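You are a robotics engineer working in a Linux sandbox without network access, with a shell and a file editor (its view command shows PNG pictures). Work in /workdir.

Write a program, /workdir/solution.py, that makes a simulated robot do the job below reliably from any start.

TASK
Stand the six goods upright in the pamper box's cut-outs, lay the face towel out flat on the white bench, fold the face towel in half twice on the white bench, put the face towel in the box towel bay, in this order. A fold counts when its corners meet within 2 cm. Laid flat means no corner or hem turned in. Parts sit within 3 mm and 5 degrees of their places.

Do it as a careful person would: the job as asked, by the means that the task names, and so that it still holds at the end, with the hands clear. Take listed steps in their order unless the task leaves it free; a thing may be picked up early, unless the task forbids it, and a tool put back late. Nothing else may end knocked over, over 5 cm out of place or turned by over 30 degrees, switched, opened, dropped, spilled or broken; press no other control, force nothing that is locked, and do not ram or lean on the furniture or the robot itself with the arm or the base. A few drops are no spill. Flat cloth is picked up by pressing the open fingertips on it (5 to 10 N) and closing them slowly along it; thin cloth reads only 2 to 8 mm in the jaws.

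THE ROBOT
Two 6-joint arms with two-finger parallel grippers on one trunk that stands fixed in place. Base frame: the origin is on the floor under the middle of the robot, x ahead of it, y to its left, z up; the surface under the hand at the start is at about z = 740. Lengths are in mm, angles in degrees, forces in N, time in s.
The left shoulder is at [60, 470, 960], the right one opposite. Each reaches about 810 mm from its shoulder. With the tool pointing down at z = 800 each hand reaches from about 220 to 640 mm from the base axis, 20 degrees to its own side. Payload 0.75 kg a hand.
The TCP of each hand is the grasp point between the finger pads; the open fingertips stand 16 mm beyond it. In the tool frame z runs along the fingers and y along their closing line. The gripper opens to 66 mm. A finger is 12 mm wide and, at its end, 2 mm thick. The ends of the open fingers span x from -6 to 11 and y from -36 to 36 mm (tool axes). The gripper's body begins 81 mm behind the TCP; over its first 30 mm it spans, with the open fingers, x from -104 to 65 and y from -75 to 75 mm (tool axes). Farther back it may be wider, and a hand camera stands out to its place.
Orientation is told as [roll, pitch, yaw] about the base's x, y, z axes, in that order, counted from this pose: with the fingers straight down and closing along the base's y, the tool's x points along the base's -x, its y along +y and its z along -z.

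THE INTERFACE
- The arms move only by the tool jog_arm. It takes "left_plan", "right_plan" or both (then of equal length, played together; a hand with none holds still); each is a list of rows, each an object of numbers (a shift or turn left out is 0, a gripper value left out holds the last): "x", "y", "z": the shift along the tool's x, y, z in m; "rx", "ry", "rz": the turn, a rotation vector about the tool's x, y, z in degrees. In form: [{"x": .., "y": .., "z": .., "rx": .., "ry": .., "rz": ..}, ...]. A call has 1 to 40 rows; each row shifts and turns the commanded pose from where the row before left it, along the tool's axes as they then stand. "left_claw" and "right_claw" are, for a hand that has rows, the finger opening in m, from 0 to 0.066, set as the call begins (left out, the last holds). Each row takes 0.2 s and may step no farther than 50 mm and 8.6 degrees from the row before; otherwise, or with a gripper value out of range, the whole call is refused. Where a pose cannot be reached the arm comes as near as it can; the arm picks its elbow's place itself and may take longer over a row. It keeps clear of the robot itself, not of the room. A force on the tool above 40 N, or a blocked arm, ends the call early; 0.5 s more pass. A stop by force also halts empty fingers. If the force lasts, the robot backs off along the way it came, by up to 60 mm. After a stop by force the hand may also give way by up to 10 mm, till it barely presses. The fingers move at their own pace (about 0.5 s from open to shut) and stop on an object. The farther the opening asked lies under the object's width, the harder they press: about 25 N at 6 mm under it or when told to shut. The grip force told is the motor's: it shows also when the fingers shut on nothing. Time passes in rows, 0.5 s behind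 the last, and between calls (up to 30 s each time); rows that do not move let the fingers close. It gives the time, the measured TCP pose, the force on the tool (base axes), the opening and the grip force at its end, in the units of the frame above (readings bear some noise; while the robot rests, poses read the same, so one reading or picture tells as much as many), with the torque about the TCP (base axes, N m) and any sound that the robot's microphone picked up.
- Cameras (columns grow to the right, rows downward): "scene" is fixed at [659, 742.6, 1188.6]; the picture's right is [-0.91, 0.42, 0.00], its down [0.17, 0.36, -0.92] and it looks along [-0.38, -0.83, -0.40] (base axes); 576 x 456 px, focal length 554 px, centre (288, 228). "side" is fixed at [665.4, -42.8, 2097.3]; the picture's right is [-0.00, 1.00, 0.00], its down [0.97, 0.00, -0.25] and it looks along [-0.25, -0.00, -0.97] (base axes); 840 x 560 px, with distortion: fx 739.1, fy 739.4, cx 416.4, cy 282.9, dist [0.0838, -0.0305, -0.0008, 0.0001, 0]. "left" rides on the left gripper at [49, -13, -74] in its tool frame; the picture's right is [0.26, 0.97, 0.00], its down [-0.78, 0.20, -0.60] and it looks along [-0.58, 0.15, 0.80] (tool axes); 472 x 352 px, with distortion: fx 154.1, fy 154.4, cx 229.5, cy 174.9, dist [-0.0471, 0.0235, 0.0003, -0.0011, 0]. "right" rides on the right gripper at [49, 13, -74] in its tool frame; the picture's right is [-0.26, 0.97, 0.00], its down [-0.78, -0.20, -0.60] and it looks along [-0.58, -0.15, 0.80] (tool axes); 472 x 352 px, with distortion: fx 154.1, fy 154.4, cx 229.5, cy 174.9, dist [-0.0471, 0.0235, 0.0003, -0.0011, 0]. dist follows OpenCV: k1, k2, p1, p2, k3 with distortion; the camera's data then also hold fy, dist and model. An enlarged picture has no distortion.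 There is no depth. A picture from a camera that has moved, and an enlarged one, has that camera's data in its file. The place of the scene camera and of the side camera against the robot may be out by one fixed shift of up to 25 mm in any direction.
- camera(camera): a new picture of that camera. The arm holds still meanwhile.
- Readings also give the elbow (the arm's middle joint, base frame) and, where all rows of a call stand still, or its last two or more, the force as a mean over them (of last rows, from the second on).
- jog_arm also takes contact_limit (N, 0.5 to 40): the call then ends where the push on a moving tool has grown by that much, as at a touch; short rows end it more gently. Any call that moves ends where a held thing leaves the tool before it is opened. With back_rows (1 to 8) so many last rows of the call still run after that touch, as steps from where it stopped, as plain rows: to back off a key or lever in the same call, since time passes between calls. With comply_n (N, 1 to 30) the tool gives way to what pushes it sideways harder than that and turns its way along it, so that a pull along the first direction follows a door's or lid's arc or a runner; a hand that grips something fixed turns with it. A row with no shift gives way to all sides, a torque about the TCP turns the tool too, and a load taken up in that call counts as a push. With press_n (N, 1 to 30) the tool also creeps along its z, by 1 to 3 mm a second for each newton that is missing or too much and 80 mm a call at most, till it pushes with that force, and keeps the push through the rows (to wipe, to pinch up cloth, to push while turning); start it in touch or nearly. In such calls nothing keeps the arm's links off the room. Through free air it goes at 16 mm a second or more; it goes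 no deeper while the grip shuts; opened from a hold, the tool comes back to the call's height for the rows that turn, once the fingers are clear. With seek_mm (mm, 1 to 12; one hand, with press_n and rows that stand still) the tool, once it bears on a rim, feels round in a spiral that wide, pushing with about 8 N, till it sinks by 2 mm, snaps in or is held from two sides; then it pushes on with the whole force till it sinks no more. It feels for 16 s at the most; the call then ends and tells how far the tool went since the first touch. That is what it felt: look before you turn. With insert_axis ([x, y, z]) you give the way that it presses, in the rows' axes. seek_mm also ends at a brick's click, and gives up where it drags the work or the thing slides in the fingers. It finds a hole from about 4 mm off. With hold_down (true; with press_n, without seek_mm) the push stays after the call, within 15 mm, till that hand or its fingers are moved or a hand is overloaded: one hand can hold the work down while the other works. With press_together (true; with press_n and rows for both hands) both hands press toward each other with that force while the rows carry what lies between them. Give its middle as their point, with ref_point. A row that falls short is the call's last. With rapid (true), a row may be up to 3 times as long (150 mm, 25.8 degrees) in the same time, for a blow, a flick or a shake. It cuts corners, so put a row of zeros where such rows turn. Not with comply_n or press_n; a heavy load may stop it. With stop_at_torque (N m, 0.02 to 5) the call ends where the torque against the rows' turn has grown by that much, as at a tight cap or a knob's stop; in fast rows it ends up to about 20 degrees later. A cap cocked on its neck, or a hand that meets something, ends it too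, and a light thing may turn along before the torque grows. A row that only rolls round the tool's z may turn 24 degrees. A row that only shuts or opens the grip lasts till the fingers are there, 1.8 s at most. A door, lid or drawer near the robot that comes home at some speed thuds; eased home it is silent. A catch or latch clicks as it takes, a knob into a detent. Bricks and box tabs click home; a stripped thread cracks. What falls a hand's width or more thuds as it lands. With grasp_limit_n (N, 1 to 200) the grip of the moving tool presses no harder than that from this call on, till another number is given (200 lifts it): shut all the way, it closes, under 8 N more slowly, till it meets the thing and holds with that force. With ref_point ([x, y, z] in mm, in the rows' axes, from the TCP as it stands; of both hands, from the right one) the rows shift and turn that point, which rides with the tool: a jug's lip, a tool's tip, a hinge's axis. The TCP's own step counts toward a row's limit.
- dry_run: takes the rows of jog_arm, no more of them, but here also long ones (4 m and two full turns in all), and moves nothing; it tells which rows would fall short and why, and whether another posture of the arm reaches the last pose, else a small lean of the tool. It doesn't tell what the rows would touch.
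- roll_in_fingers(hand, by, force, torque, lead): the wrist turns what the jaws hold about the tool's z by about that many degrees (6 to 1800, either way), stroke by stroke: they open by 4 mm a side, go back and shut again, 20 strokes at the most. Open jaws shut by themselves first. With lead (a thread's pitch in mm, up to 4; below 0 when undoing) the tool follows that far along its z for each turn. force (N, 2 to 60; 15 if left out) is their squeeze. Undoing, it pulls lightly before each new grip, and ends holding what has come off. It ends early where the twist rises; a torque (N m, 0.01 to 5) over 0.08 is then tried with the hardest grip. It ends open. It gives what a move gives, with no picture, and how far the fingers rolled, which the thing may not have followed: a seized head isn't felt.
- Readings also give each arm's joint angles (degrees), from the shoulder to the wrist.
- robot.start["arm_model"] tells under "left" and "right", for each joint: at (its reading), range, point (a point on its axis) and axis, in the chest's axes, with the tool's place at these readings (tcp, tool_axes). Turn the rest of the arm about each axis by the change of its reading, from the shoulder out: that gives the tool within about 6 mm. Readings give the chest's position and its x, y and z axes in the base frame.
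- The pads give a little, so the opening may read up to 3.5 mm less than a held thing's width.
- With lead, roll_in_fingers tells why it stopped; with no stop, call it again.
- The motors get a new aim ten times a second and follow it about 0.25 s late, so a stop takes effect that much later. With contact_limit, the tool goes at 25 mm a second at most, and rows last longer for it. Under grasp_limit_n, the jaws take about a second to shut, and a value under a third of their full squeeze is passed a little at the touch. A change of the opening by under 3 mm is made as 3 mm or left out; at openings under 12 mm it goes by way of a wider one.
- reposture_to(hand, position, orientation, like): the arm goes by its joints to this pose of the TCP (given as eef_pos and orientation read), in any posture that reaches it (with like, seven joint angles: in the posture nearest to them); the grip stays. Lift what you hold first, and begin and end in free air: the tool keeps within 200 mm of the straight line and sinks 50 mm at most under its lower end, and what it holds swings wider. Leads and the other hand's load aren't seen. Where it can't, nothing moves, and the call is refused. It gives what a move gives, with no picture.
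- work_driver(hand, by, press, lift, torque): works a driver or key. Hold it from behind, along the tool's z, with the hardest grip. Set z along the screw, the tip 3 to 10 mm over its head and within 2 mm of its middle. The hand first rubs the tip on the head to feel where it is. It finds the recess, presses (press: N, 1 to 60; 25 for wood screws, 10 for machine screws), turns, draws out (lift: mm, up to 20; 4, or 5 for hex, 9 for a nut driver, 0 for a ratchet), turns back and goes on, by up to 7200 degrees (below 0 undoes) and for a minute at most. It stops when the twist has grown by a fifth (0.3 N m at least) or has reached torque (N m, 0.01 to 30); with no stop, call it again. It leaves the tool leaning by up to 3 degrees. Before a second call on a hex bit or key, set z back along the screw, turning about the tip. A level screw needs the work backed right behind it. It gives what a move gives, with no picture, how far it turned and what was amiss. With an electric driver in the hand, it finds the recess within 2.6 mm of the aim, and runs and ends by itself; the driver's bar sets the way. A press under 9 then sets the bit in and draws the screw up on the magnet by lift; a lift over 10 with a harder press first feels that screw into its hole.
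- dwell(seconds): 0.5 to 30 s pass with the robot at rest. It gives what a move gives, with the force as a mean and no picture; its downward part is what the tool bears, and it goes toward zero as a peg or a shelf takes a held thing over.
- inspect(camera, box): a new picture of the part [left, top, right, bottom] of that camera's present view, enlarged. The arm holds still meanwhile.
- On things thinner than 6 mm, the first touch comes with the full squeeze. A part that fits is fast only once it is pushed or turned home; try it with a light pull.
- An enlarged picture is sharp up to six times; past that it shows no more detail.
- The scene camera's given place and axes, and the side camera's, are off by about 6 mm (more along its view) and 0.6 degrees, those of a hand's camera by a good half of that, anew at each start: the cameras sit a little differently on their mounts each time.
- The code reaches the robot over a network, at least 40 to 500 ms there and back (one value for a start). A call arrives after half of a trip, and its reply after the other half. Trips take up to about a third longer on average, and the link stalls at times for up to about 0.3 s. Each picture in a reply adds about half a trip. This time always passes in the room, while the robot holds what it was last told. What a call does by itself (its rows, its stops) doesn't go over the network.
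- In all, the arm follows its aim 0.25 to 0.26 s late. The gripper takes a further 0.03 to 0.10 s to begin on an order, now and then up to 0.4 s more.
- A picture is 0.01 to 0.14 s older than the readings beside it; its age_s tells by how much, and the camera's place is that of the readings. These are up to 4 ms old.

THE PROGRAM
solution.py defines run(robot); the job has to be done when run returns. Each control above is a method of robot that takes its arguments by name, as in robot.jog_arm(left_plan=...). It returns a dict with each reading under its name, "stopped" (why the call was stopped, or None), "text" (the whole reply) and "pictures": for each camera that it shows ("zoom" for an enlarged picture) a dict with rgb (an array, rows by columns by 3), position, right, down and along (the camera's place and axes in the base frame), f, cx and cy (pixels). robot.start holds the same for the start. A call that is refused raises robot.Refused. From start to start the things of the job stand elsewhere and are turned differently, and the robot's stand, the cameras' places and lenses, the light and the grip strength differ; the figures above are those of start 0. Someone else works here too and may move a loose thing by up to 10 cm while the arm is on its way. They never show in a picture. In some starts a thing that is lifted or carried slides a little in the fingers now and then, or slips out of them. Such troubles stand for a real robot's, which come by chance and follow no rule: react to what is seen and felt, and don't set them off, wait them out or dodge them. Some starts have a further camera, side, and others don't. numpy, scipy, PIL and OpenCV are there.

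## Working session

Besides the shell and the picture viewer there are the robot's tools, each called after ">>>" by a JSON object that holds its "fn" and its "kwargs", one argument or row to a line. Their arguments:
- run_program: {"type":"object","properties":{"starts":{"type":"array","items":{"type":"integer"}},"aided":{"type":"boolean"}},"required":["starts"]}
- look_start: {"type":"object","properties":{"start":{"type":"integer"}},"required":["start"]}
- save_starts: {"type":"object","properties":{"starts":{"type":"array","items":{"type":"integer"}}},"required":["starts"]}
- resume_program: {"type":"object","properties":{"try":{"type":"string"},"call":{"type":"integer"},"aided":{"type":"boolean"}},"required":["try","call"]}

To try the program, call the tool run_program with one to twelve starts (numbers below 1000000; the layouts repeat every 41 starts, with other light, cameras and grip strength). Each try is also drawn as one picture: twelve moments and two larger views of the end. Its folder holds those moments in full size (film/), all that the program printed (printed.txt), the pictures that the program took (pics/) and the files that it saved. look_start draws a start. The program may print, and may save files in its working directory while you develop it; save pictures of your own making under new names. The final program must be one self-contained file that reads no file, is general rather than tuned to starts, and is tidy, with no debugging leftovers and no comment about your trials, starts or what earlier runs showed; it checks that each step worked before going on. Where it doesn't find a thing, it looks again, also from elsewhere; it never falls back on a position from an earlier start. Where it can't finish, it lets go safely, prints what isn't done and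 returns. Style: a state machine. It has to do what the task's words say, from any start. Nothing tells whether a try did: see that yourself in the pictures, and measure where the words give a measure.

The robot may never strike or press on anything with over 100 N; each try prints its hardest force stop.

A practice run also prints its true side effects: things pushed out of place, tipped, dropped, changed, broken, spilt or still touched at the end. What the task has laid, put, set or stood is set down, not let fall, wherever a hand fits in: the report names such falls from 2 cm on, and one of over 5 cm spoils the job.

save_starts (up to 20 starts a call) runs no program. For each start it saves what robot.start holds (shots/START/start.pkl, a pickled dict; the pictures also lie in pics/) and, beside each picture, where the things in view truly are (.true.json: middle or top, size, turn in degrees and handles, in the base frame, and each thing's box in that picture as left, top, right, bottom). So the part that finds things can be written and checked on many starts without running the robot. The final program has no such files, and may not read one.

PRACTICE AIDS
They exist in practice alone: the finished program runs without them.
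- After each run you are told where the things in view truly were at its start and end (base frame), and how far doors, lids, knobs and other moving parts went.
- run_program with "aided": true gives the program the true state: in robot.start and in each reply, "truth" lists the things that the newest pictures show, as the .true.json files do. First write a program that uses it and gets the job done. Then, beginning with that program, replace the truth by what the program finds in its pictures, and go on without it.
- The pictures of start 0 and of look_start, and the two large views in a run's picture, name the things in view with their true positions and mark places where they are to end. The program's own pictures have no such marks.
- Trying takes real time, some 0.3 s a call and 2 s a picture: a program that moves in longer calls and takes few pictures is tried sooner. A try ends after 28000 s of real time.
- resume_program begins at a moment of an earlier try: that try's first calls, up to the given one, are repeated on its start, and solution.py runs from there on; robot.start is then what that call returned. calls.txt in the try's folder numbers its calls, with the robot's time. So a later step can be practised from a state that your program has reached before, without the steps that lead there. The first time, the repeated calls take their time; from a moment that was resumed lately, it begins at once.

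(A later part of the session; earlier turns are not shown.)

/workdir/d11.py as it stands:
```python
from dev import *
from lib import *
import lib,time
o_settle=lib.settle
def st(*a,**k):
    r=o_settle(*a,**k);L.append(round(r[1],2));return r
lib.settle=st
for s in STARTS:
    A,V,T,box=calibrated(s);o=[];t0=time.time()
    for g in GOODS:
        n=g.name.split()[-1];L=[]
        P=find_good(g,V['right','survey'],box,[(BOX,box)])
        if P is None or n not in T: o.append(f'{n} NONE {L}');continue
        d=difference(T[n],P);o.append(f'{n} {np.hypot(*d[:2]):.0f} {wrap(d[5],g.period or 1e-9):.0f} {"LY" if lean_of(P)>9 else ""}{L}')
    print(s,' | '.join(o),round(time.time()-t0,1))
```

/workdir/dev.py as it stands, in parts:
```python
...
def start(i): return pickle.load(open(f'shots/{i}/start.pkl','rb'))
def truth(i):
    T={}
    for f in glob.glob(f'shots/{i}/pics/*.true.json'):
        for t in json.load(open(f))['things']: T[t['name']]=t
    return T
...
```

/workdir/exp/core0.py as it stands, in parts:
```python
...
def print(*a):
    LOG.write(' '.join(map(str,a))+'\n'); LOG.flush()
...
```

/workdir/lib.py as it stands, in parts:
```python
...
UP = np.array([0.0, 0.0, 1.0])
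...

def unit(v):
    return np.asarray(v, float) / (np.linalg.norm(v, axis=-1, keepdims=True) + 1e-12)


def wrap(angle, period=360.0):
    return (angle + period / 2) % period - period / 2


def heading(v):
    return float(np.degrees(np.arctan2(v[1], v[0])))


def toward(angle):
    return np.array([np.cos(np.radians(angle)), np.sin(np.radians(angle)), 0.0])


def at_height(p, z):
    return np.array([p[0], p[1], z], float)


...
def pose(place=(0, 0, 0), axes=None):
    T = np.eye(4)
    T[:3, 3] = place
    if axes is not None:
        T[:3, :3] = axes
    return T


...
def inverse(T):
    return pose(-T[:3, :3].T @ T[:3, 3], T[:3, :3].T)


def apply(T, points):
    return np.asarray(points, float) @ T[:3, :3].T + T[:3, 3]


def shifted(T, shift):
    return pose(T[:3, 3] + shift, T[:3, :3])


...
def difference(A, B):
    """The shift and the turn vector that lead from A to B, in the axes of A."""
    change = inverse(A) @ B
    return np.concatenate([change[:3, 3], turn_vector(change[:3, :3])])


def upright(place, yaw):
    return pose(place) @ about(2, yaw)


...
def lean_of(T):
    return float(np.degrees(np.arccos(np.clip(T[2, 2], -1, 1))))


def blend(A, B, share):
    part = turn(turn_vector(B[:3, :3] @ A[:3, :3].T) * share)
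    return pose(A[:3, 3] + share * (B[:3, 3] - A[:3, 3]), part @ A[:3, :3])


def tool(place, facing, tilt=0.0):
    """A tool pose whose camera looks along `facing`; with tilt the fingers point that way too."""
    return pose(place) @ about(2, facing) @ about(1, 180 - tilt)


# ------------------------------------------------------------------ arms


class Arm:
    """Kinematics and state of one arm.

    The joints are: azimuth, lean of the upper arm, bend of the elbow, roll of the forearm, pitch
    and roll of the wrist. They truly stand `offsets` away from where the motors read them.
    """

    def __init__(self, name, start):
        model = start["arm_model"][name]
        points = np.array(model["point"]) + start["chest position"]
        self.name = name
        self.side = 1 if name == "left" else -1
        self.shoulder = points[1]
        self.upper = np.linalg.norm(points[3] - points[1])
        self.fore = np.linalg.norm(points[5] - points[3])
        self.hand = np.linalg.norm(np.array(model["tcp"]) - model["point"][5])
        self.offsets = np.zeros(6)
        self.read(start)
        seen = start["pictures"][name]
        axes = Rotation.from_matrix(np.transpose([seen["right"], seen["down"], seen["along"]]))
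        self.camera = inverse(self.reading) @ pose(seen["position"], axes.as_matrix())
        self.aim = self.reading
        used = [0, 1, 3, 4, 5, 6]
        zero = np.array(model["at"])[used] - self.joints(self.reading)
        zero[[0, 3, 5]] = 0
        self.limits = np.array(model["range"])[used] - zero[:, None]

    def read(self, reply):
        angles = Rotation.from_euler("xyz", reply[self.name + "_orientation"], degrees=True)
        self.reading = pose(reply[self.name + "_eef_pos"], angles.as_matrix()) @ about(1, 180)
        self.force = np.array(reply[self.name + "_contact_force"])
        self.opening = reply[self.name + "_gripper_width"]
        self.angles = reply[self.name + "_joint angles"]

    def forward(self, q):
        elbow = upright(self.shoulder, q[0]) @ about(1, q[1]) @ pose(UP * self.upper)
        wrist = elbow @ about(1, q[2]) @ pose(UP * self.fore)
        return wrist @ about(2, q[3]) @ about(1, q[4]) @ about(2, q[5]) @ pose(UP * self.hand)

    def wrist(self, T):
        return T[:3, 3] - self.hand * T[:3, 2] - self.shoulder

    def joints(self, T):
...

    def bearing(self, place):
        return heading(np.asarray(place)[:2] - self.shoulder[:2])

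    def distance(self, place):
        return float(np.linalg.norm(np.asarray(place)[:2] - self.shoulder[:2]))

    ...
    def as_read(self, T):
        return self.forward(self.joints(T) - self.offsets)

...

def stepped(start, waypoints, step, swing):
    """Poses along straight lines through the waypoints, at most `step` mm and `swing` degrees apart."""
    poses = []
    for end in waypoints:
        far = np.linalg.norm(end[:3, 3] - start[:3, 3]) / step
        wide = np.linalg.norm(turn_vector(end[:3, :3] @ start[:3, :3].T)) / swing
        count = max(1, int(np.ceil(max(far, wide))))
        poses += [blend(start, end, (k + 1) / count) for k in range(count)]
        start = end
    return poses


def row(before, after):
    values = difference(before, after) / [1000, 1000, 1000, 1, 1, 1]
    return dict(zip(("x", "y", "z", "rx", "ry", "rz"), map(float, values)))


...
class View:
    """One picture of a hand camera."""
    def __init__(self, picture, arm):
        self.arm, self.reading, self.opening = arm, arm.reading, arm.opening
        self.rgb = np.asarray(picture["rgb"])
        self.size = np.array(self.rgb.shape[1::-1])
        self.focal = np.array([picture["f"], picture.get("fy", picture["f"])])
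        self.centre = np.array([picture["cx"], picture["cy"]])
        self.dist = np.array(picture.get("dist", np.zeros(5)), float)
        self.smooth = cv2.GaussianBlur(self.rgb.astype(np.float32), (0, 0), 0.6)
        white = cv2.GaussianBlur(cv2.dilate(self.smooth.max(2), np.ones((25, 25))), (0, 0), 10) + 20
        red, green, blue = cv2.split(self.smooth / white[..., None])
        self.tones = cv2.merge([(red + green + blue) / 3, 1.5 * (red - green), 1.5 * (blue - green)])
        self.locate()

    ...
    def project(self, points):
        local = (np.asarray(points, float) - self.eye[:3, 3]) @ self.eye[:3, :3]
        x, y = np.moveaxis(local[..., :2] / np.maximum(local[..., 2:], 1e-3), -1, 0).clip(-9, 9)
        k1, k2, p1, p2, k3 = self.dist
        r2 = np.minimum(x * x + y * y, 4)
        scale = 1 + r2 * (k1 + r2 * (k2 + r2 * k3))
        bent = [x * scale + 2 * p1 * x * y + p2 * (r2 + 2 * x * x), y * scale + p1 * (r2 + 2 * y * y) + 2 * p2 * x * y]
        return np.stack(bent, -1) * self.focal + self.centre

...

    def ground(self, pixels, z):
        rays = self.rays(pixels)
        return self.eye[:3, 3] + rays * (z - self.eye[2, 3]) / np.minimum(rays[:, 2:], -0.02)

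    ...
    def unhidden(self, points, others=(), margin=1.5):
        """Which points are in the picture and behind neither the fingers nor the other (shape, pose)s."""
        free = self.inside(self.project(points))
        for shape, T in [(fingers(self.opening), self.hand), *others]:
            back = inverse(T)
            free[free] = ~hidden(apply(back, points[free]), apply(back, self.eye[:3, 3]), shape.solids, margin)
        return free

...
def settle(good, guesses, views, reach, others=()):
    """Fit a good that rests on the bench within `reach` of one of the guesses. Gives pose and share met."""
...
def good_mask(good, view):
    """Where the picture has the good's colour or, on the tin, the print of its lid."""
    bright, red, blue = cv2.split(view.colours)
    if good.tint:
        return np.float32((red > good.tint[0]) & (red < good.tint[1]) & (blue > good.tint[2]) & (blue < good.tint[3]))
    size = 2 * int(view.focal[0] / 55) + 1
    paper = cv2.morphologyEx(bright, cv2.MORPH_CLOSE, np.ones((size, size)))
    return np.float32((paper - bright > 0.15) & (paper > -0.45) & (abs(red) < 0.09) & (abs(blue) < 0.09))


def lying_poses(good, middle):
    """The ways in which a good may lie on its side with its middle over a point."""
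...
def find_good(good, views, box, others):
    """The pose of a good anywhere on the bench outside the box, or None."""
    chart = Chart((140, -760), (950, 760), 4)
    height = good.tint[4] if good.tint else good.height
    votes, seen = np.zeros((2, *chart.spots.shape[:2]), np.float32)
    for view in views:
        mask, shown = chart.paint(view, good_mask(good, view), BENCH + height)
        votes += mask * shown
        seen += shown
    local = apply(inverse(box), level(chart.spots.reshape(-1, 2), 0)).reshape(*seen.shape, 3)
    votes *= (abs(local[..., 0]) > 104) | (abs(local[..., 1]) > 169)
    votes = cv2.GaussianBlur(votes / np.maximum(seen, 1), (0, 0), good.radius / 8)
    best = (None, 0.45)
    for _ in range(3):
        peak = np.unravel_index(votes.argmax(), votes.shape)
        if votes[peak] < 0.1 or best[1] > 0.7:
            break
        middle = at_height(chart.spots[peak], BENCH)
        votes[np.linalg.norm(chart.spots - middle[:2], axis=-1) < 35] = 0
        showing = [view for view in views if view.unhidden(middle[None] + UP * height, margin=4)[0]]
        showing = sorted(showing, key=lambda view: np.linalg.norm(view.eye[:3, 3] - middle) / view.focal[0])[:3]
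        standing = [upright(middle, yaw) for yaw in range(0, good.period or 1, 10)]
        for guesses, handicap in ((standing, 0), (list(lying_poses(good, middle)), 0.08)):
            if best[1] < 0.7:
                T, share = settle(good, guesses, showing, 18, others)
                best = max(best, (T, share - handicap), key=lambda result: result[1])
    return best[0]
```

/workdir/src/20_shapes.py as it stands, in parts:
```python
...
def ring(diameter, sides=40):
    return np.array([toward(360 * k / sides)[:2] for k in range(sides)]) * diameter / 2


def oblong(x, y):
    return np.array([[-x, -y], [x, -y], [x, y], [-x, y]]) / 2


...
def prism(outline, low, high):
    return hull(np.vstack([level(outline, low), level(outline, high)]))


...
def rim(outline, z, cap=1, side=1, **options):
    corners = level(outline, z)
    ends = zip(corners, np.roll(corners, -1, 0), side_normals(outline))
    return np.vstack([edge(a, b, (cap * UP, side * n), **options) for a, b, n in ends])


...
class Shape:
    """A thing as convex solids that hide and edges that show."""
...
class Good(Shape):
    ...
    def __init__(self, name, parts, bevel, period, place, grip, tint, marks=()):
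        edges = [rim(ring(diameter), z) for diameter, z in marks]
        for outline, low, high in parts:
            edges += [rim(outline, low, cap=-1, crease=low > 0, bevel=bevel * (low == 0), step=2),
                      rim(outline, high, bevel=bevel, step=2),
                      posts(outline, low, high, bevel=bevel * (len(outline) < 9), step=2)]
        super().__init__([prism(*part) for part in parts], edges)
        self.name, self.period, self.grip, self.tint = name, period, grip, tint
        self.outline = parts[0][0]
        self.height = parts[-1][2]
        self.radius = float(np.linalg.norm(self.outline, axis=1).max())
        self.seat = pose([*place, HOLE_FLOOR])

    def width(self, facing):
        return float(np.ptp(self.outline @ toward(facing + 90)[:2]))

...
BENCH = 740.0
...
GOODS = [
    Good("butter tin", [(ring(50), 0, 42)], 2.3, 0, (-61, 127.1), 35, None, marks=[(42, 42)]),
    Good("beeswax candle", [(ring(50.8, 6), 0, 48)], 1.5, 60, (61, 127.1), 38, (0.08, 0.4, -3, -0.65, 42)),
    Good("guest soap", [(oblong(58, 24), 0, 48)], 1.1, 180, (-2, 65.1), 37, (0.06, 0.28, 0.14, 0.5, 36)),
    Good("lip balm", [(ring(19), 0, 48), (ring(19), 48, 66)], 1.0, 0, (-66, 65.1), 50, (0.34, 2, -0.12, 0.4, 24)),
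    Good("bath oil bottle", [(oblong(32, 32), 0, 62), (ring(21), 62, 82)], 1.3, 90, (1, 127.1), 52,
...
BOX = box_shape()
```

View /workdir/dbg/a.png

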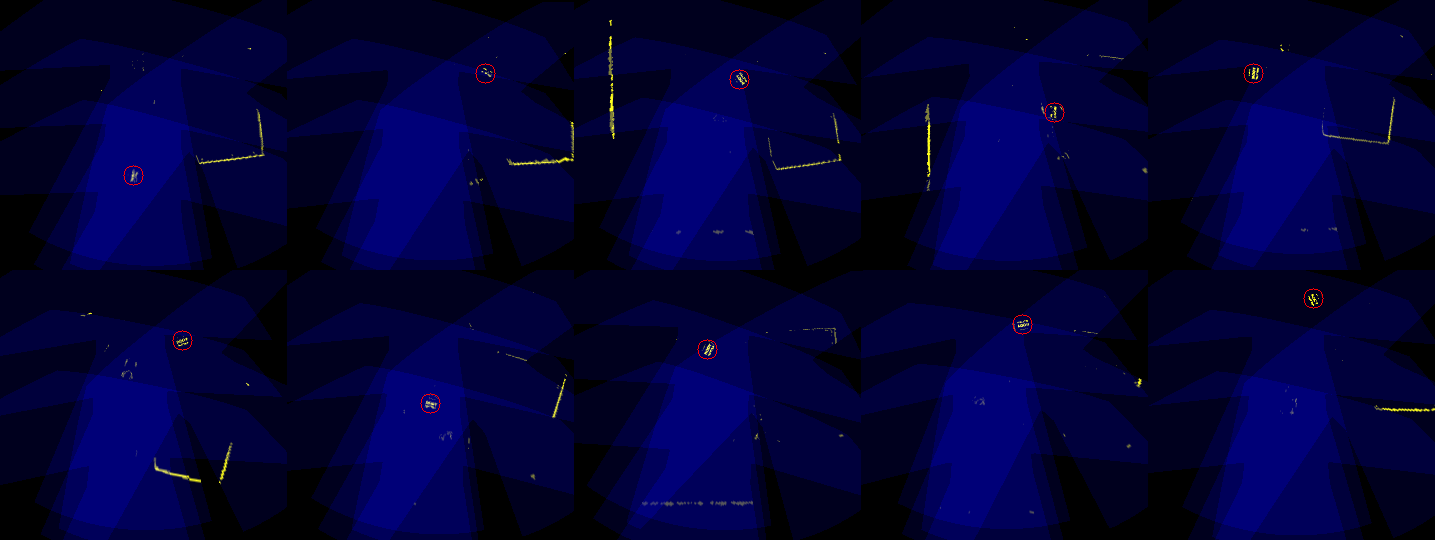

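```bash
cd /workdir && python3 - <<'E'
s=open('src/40_find.py').read()
a=s.index('    votes = cv2.GaussianBlur(votes / np')
s=s[:a]+'''    votes /= np.maximum(seen, 1)
    around = cv2.blur(votes, (21, 21)) * 441 - cv2.blur(votes, (13, 13)) * 169
    votes = cv2.GaussianBlur(votes, (0, 0), min(good.radius, 20) / 8) - (0 if good.tint else around / 60)
    best = (None, 0.45 if good.tint else 0.3)
    for _ in range(3):
        peak = np.unravel_index(votes.argmax(), votes.shape)
        if votes[peak] < 0.06 or best[1] > 0.6:
            break
        middle = at_height(chart.spots[peak], BENCH)
        votes[np.linalg.norm(chart.spots - middle[:2], axis=-1) < 35] = 0
        showing = [view for view in views if view.unhidden(middle[None] + UP * height, margin=4)[0]]
        showing = sorted(showing, key=lambda view: np.linalg.norm(view.eye[:3, 3] - middle) / view.focal[0])[:3]
        found = settle(good, [upright(middle, yaw) for yaw in range(0, good.period or 1, 10)], showing, 18, others)
        if good.tint and found[1] < 0.7:
            lying, share = settle(good, list(lying_poses(good, middle)), showing, 18, others)
            found = max(found, (lying, share - 0.08), key=lambda result: result[1])
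        best = max(best, found, key=lambda result: result[1])
        if not good.tint and best[0] is not None:
            break
    return best[0]
'''
open('src/40_find.py','w').write(s)
s=open('src/20_shapes.py').read()
s=s.replace("rim(ring(diameter), z) for","rim(ring(diameter), z, light=-1, step=2) for")
open('src/20_shapes.py','w').write(s)
E
cat > src/50_rig.py <<'E'

# ------------------------------------------------------------------ moving and looking


class Rig:
    """The robot's controls, in true poses."""

    def __init__(self, robot):
        self.robot = robot
        self.left, self.right = self.arms = [Arm(name, robot.start) for name in ("left", "right")]

    def take(self, reply):
        for arm in self.arms:
            arm.read(reply)
        return reply

    def play(self, paths, claws=None, **options):
        """Send {arm: poses as read}; gives the last reply."""
        longest = max(map(len, paths.values()))
        for first in range(0, longest, 40):
            call = {arm.name + "_claw": float(np.clip(width, 0, 66)) / 1000 for arm, width in (claws or {}).items()}
            for arm, path in paths.items():
                part = (path + path[-1:] * longest)[first:min(first + 40, longest)]
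                call[arm.name + "_plan"] = [row(*pair) for pair in zip([arm.aim] + part, part)]
                arm.aim = part[-1]
            reply = self.take(self.robot.jog_arm(**call, **options))
            if reply["stopped"]:
                for arm in paths:
                    arm.aim = arm.reading
                raise Stopped(reply["stopped"])
        return reply

    def move(self, routes, speed=45.0, claws=None, **options):
        """Take each arm of {arm: true poses} along straight lines through its poses, leg by leg together."""
        paths = {arm: [arm.aim] for arm in routes}
        for leg in range(max(map(len, routes.values()))):
            ends = {arm: arm.as_read(arm.within_reach(route[min(leg, len(route) - 1)])) for arm, route in routes.items()}
            legs = {arm: arm.leg(paths[arm][-1], end) for arm, end in ends.items()}
            count = max(rows_for(between, speed) for between in legs.values())
            steps = np.arange(1, count + 1) / count
            for arm, between in legs.items():
                paths[arm] += [between(s) for s in steps - 0.08 * np.sin(2 * np.pi * steps)]
        return self.play({arm: path[1:] for arm, path in paths.items()}, claws, **options)

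    def travel(self, targets, height, speed=45.0, claws=None):
        """Go to {arm: true pose}, and sideways only at this height or above it."""
        routes = {}
        for arm, T in targets.items():
            ends = [shifted(end, UP * max(0.0, height - end[2, 3])) for end in (arm.goal, T)]
            routes[arm] = [*ends, T]
        self.move(routes, speed, claws)

    def grip(self, claws, **options):
        self.play({arm: [arm.aim] * 3 for arm in claws}, claws, **options)

    def correct(self, targets, tolerance, tries=3, point=(0, 0, 0)):
        """Work off what the soft joints leave between {arm: true pose} and where a point of the tool is."""
        for _ in range(tries):
            paths = {}
            for arm, T in targets.items():
                if np.linalg.norm(apply(T, point) - apply(arm.now, point)) > tolerance:
                    lack = (arm.joints(arm.as_read(T)) - arm.joints(arm.reading)).clip(-2.5, 2.5)
                    aim = arm.within_reach(arm.forward(arm.joints(arm.aim) + lack))
                    paths[arm] = [blend(arm.aim, aim, 0.5), aim]
            if not paths:
                return
            self.play(paths)

    def look(self, arm, at=None):
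        """A picture of the hand's camera, enlarged round the points `at` if given."""
        if at is None:
            return View(self.take(self.robot.camera(camera=arm.name))["pictures"][arm.name], arm)
        pixels = arm.lens.project_flat(apply(inverse(arm.now @ arm.camera), at))
        size = arm.lens.size
        half = size * np.clip((np.ptp(pixels, axis=0) / size).max(), 0.2, 1) / 2
        middle = np.clip((pixels.min(0) + pixels.max(0)) / 2, half, size - half)
        box = [int(round(edge)) for edge in (*(middle - half), *(middle + half))]
        return View(self.take(self.robot.inspect(camera=arm.name, box=box))["pictures"]["zoom"], arm)


def rows_for(between, speed):
    """How many rows a leg needs at this many mm a row."""
    marks = [between(s) for s in np.linspace(0, 1, 7)]
    steps = np.array([difference(*pair) for pair in zip(marks, marks[1:])])
    longest = max(np.linalg.norm(steps[:, :3], axis=1).max() / speed, np.linalg.norm(steps[:, 3:], axis=1).max() / 7.5)
    return int(np.ceil(longest * 6 * 1.55 - 0.01))
E
python3 - <<'E'
s=open('/workdir/src/10_arm.py').read()
a=s.index('def stepped');b=s.index('def row(')
s=s[:a]+s[b:]
s=s.replace('''def unit(v):''','''class Stopped(Trouble):
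    """A move that the robot ended early."""


def unit(v):''')
s=s.replace('''    def bearing(self''','''    def within_reach(self, T):
        """The pose, drawn toward the shoulder if the elbow would have to be straight."""
        w = self.wrist(T)
        most = np.sqrt(max((self.upper + self.fore - 6) ** 2 - w[2] ** 2, 1))
        return shifted(T, -toward(heading(w)) * max(0.0, np.hypot(w[0], w[1]) - most))

    def leg(self, A, B):
        """The way from A to B as a function of the share gone; wide turns go the way the joints can."""
        a, b = self.joints(A), self.joints(B)
        if abs(b[5] - a[5]) < 100:
            return lambda share: blend(A, B, share)
        return lambda share: pose(blend(A, B, share)[:3, 3], self.forward(a + share * (b - a))[:3, :3])

    def bearing(self''')
s=s.replace('''        self.camera = inverse(self.reading) @ pose(seen["position"], axes.as_matrix())
''','''        self.camera = inverse(self.reading) @ pose(seen["position"], axes.as_matrix())
        self.lens = Lens(seen)
''')
s=s.replace('''# ------------------------------------------------------------------ arms

''','''# ------------------------------------------------------------------ arms


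class Lens:
    """How points in a camera's frame map to its pixels."""

    def __init__(self, picture):
        self.size = np.array(np.shape(picture["rgb"])[1::-1])
        self.focal = np.array([picture["f"], picture.get("fy", picture["f"])])
        self.centre = np.array([picture["cx"], picture["cy"]])
        self.dist = np.array(picture.get("dist", np.zeros(5)), float)

    def project(self, points):
        x, y = np.moveaxis(points[..., :2] / np.maximum(points[..., 2:], 1e-3), -1, 0).clip(-9, 9)
        k1, k2, p1, p2, k3 = self.dist
        r2 = np.minimum(x * x + y * y, 4)
        scale = 1 + r2 * (k1 + r2 * (k2 + r2 * k3))
        bent = [x * scale + 2 * p1 * x * y + p2 * (r2 + 2 * x * x), y * scale + p1 * (r2 + 2 * y * y) + 2 * p2 * x * y]
        return np.stack(bent, -1) * self.focal + self.centre

    def rays(self, pixels):
        flat = (np.reshape(pixels, (-1, 1, 2)) - self.centre) / self.focal
        straight = cv2.undistortPoints(flat, np.eye(3), self.dist)[:, 0]
        return unit(np.column_stack([straight, np.ones(len(straight))]))

''')
open('/workdir/src/10_arm.py','w').write(s)
s=open('/workdir/src/30_view.py').read()
a=s.index('        self.size = np.array');b=s.index('        self.smooth =')
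s=s[:a]+'        self.lens = Lens(picture)\n'+s[b:]
a=s.index('        local = (np.asarray(points');b=s.index('    def ground')
s=s[:a]+'''        return self.lens.project((np.asarray(points, float) - self.eye[:3, 3]) @ self.eye[:3, :3])

'''+s[b:]
s=s.replace("rays = self.rays(pixels)","rays = self.lens.rays(pixels) @ self.eye[:3, :3].T").replace("self.size","self.lens.size")
open('/workdir/src/30_view.py','w').write(s)
s=open('/workdir/src/40_find.py').read().replace("view.focal","view.lens.focal");open('/workdir/src/40_find.py','w').write(s)
s=open('/workdir/src/50_rig.py').read().replace("project_flat","project");open('/workdir/src/50_rig.py','w').write(s)
E
cat > src/60_plan.py <<'E'

# ------------------------------------------------------------------ choosing grasps

PAD = np.array([2.8, 0.0, 8.0])
GAP = 5.0
FURNITURE = [(Shape([prism(oblong(3000, 3000), 0, BENCH - 1.5), prism(oblong(340, 1300), 0, 835)], [BOX.edges]), pose())]


@lru_cache(maxsize=None)
def hand_points(opening):
    """Points on the outside of the fingers, the gripper's body and the camera."""
    points = []
    for z in (16, 12, 8, 4, 0, -6, -12, -20, -30, -45, -60, -75):
        back = 16 - z
        for x in np.linspace(-1.4 - 0.36 * back, 8.3 + 0.2 * back, 3):
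            points += [[x, side * (opening / 2 + out), z] for side in (-1, 1) for out in (0, min(2.1 + 0.45 * back, 42))]
    points += [[x, y, -81] for x in np.linspace(-104, 65, 9) for y in np.linspace(-75, 75, 8)]
    points += [[x, y, z] for x, z in ((40, -66), (72, -80), (80, -110)) for y in (-35, -12, 12, 35)]
    return np.array(points)


def clearance(points, obstacles):
    """About how far the points keep off the (shape, pose)s."""
    least = np.inf
    for shape, T in obstacles:
        local = apply(inverse(T), points)
        least = min(least, *[(local @ planes[:, :3].T + planes[:, 3]).max(1).min() for planes in shape.solids])
    return least


class Grasp:
    """A way to hold a good: the tool's pose in the good's frame."""

    def __init__(self, good, facing, tilt):
        self.good, self.tilt = good, tilt
        self.width = good.width(facing)
        self.opening = min(66.0, round(self.width + 2 * GAP))
        self.pose = tool(UP * good.grip, facing, tilt) @ pose(-PAD)

    def cost(self, arm, T, obstacles):
        """How awkward it is to hold the good like this at pose T; infinite if it can't be done."""
        hand = T @ self.pose
        ease = min(arm.ease(hand), arm.ease(shifted(hand, UP * 40)) + 4)
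        if ease < 0 or hand[2, 2] > -0.5:
            return np.inf
        room = clearance(apply(hand, hand_points(self.opening)), obstacles + FURNITURE)
        if room < 1:
            return np.inf
        aside = abs(wrap(heading(hand[:3, 2] - hand[:3, 0]) - arm.bearing(hand[:3, 3])))
        return 40 / (ease + 2) + 30 / min(room, 12) + aside / 45 + abs(self.tilt - 5) / 15 + (self.width > 55) * 3

    def easiest(self, arm, poses, obstacles):
        """Of these poses of the good and those that look alike, the least awkward: (cost, pose)."""
        alike = [same for T in poses for same in self.good.alike(T)]
        return min(((self.cost(arm, T, obstacles), T) for T in alike), key=lambda entry: entry[0])


def best_carry(arm, good, start, ends, obstacles):
    """The easiest way to take a good from `start` to one of `ends`: (cost, grasp, start, end)."""
    best = (np.inf, None, None, None)
    tilts = (0, 8, 16, 24, 32, 40) if lean_of(start) < 45 else (35, 45, 55)
    for grasp in [Grasp(good, facing, tilt) for facing in (0, 90)[:1 + (good.period == 180)] for tilt in tilts]:
        first, pick = grasp.easiest(arm, [start], obstacles)
        if first < best[0]:
            second, place = grasp.easiest(arm, ends, obstacles)
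            best = min(best, (first + second, grasp, pick, place), key=lambda entry: entry[0])
    return best
E
./build.sh; python3 d11.py | cut -c1-200; cat > d13.py <<'E'
from dev import *
from lib import *
import time
def layout(s):
    T={k.split()[-1]:t for k,t in truth(s).items()};up=lambda t:upright(at_height(t['centre'],740),t['yaw'])
    return up(T['box']),{g:up(T[g.name.split()[-1]]) for g in GOODS if g.name.split()[-1] in T},T
if __name__=='__main__':
  for s in range(41):
    box,G,T=layout(s);a=Arm('right',start(s));o=[];t0=time.time();ins=[]
    for g in list(G):
        P=G.pop(g);obs=[(BOX,box)]+list(G.items())+ins
        c,gr,p,q=best_carry(a,g,P,[box@g.seat],obs)
        c2=best_carry(a,g,P,[upright([400,-650,740],0)],obs)[0] if gr is None else 0
        o.append(f'{a.distance(P[:3,3]):.0f}>{a.distance((box@g.seat)[:3,3]):.0f} '+(f'{c:2.0f} t{gr.tilt:<2}' if gr else '-- ---' if c2<99 else 'XX XXX'));ins.append((g,box@g.seat))
    print(f'{s:2}',' | '.join(o))
E
time python3 d13.py
```

```text
4 tin 3 -0 [0.38] | candle 1 4 [0.67, 0.39] | soap 3 -1 [0.96] | balm 1 -0 [0.89] | bottle 1 3 [0.67, 0.37] | tube 0 -0 [0.73] 1.7
5 tin 3 0 [0.45] | candle 3 -0 [0.63, 0.27] | soap 4 2 [0.83] | balm 3 0 [0.76] | bottle 2 -2 [0.72] | tube 1 0 [0.7, 0.36] 1.7
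8 tin 2 -0 [0.5] | candle 3 -1 [0.77] | soap 2 1 [0.95] | balm 3 -0 [0.79] | bottle 1 -6 [0.7] | tube 3 -0 [0.62, 0.26] 1.5
10 tin 2 -0 [0.67] | candle 2 -1 [0.65, 0.29] | soap 1 0 [1.0] | balm NONE [] | bottle 2 -1 [0.74] | tube 3 -0 [0.76] 1.3
19 tin 3 0 [0.58] | candle 2 -1 [0.8] | soap 2 -0 [0.93] | balm 2 0 [0.71] | bottle 1 -4 [0.61, 0.47] | tube 1 0 [0.84] 1.2
40 tin 2 -0 [0.44] | candle 1 -0 [0.8] | soap 3 -0 [0.82] | balm 3 -0 [0.66, 0.41] | bottle 2 -2 [0.72] | tube 0 -0 [0.86] 1.5
12 tin 3 0 [0.5] | candle 2 -5 [0.84] | soap 3 -1 [0.99] | balm 1 0 [0.67, 0.41] | bottle 2 2 [0.81] | tube 3 0 [0.66, 0.32] 1.7
15 tin 2 0 [0.48] | candle 4 -1 [0.85] | soap 1 1 [0.88] | balm 3 0 [0.88] | bottle 2 -0 [0.85] | tube 3 0 [0.87] 1.0
22 tin 1 -0 [0.5] | candle 2 0 [0.77] | soap 1 0 [0.91] | balm 1 -0 [0.82] | bottle 1 1 [0.77] | tube 2 -0 [0.59, 0.41] 1.3
32 tin 2 0 [0.47] | candle 0 1 [0.74] | soap 1 -1 [0.93] | balm 2 0 [0.78] | bottle 1 2 [0.69, 0.42] | tube 0 0 [0.86] 1.4
 0 232>718 36 t40 | 428>622 16 t24 | 598>635 32 t16 | 344>689 17 t40 | 557>668 18 t40 | 349>580 10 t8 
 1 448>488 12 t0  | 302>590 15 t8  | 238>573 15 t0  | 444>524  8 t8  | 381>539 10 t8  | 303>626 13 t24
 2 391>469 12 t0  | 535>523 11 t8  | 254>548 15 t0  | 421>526  9 t8  | 567>493 11 t8  | 490>578  9 t8 
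 3 312>740 -- --- | 511>652 16 t24 | 397>655 28 t32 | 464>705 19 t40 | 315>694 -- --- | 564>605 10 t16
 4 606>681 22 t40 | 381>620 15 t24 | 347>597 17 t8  | 332>634 14 t24 | 290>648 17 t32 | 426>563  9 t8 
 5 426>753 -- --- | 336>676 18 t32 | 336>667 29 t40 | 455>712 20 t40 | 654>712 -- --- | 351>624 13 t24
 6 202>713 30 t40 | 287>633 16 t24 | 303>627 21 t32 | 456>674 16 t32 | 481>671 24 t40 | 402>582 10 t8 
 7 273>811 -- --- | 388>732 -- --- | 450>726 -- --- | 457>772 -- --- | 572>770 -- --- | 380>681 15 t32
 8 379>709 26 t40 | 504>650 16 t24 | 630>625 23 t32 | 429>662 15 t32 | 440>677 18 t40 | 228>592 12 t16
 9 600>783 -- --- | 312>745 -- --- | 356>704 30 t40 | 450>728 -- --- | 581>761 -- --- | 502>684 15 t32
10 508>531 13 t0  | 390>644 18 t32 | 320>611 18 t8  | 247>555 10 t0  | 605>588 12 t16 | 540>671 14 t32
11 362>718 35 t40 | 324>608 16 t24 | 447>639 19 t16 | 522>700 17 t40 | 513>662 15 t32 | 274>577 11 t8 
12 496>543 13 t8  | 420>654 19 t32 | 236>624 20 t16 | 518>569  9 t8  | 578>599 12 t16 | 370>683 15 t32
13 441>594 15 t8  | 438>703 31 t40 | 268>677 33 t40 | 542>623 11 t16 | 326>649 15 t32 | 613>735 -- ---
14 379>756 -- --- | 259>675 18 t32 | 361>670 34 t40 | 431>717 23 t40 | 471>713 -- --- | 569>624 12 t16
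15 332>451 12 t0  | 258>543 14 t0  | 412>537 12 t0  | 344>495  9 t0  | 608>496 12 t16 | 642>585 12 t24
16 368>695 23 t40 | 442>625 15 t24 | 357>610 18 t16 | 435>652 14 t24 | 594>658 19 t32 | 677>571 14 t32
17 344>599 16 t8  | 264>529 13 t0  | 214>514 14 t0  | 408>557  9 t8  | 619>561 13 t24 | 343>474  8 t0 
18 468>767 -- --- | 387>661 18 t32 | 280>687 24 t40 | 468>746 -- --- | 455>712 -- --- | 641>627 12 t24
19 297>615 18 t16 | 424>531 12 t8  | 317>530 12 t0  | 679>580 15 t32 | 240>571 13 t8  | 201>482  9 t0 
20 220>743 -- --- | 445>670 17 t32 | 479>658 28 t40 | 573>701 19 t40 | 368>704 -- --- | 393>616 12 t16
21 334>502 13 t0  | 498>588 12 t8  | 332>588 16 t8  | 389>549  9 t8  | 559>544 10 t8  | 421>633 13 t24
22 322>515 13 t0  | 611>625 16 t24 | 408>597 15 t8  | 457>544  9 t8  | 472>570 10 t8  | 242>655 14 t32
23 332>747 -- --- | 496>706 23 t40 | 402>667 25 t32 | 426>693 18 t40 | 302>724 -- --- | 307>645 13 t24
24 416>705 25 t40 | 583>615 15 t16 | 286>621 18 t16 | 643>672 15 t32 | 238>658 18 t32 | 509>569  9 t8 
25 395>506 12 t0  | 639>606 17 t24 | 308>591 15 t8  | 516>543  9 t8  | 570>555 10 t8  | 404>643 13 t24
26 295>721 -- --- | 553>649 16 t24 | 491>636 21 t32 | 628>679 16 t32 | 307>683 22 t40 | 422>595 10 t8 
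27 452>741 -- --- | 249>666 17 t32 | 563>655 -- --- | 723>699 XX XXX | 252>701 -- --- | 504>613 11 t16
28 696>655 25 t40 | 269>595 15 t16 | 246>571 15 t0  | 398>609 12 t16 | 674>622 19 t40 | 327>537  9 t0 
29 470>842 -- --- | 548>762 -- --- | 338>756 -- --- | 551>802 -- --- | 407>800 -- --- | 506>711 17 t40
30 200>710 29 t40 | 439>651 16 t24 | 348>626 22 t32 | 574>663 15 t24 | 434>678 18 t40 | 284>593 12 t8 
31 373>765 -- --- | 505>673 19 t32 | 470>681 24 t40 | 326>733 -- --- | 274>717 -- --- | 416>628 13 t24
32 262>720 40 t40 | 361>630 16 t24 | 451>635 19 t24 | 486>686 16 t40 | 495>673 20 t40 | 555>584 10 t16
33 659>309 21 t32 | 197>405 14 t0  | 224>395 13 t0  | 292>353  9 t0  | 447>356 10 t0  | 347>445  8 t0 
34 287>760 -- --- | 377>676 18 t32 | 283>675 32 t40 | 529>723 -- --- | 605>716 -- --- | 255>627 13 t24
35 284>524 14 t0  | 338>635 18 t24 | 265>605 16 t16 | 491>549  8 t8  | 241>580 13 t8  | 581>664 14 t32
36 503>440 12 t0  | 391>509 11 t8  | 321>523 13 t0  | 413>493  9 t8  | 514>472 10 t8  | 420>560  9 t8 
37 417>696 24 t40 | 531>618 14 t16 | 465>611 16 t16 | 365>656 15 t24 | 632>655 18 t32 | 322>566 10 t8 
38 297>462 13 t0  | 440>536 11 t8  | 358>546 13 t0  | 561>513  9 t8  | 509>497 10 t8  | 374>586 10 t8 
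39 338>487 12 t0  | 291>585 15 t8  | 436>572 14 t8  | 580>526  9 t8  | 554>535 11 t8  | 321>624 13 t24
40 388>773 -- --- | 541>696 22 t40 | 308>687 -- --- | 531>731 -- --- | 390>732 -- --- | 648>644 13 t32
real	0m16.709s
user	0m16.588s
sys	0m0.109s
```

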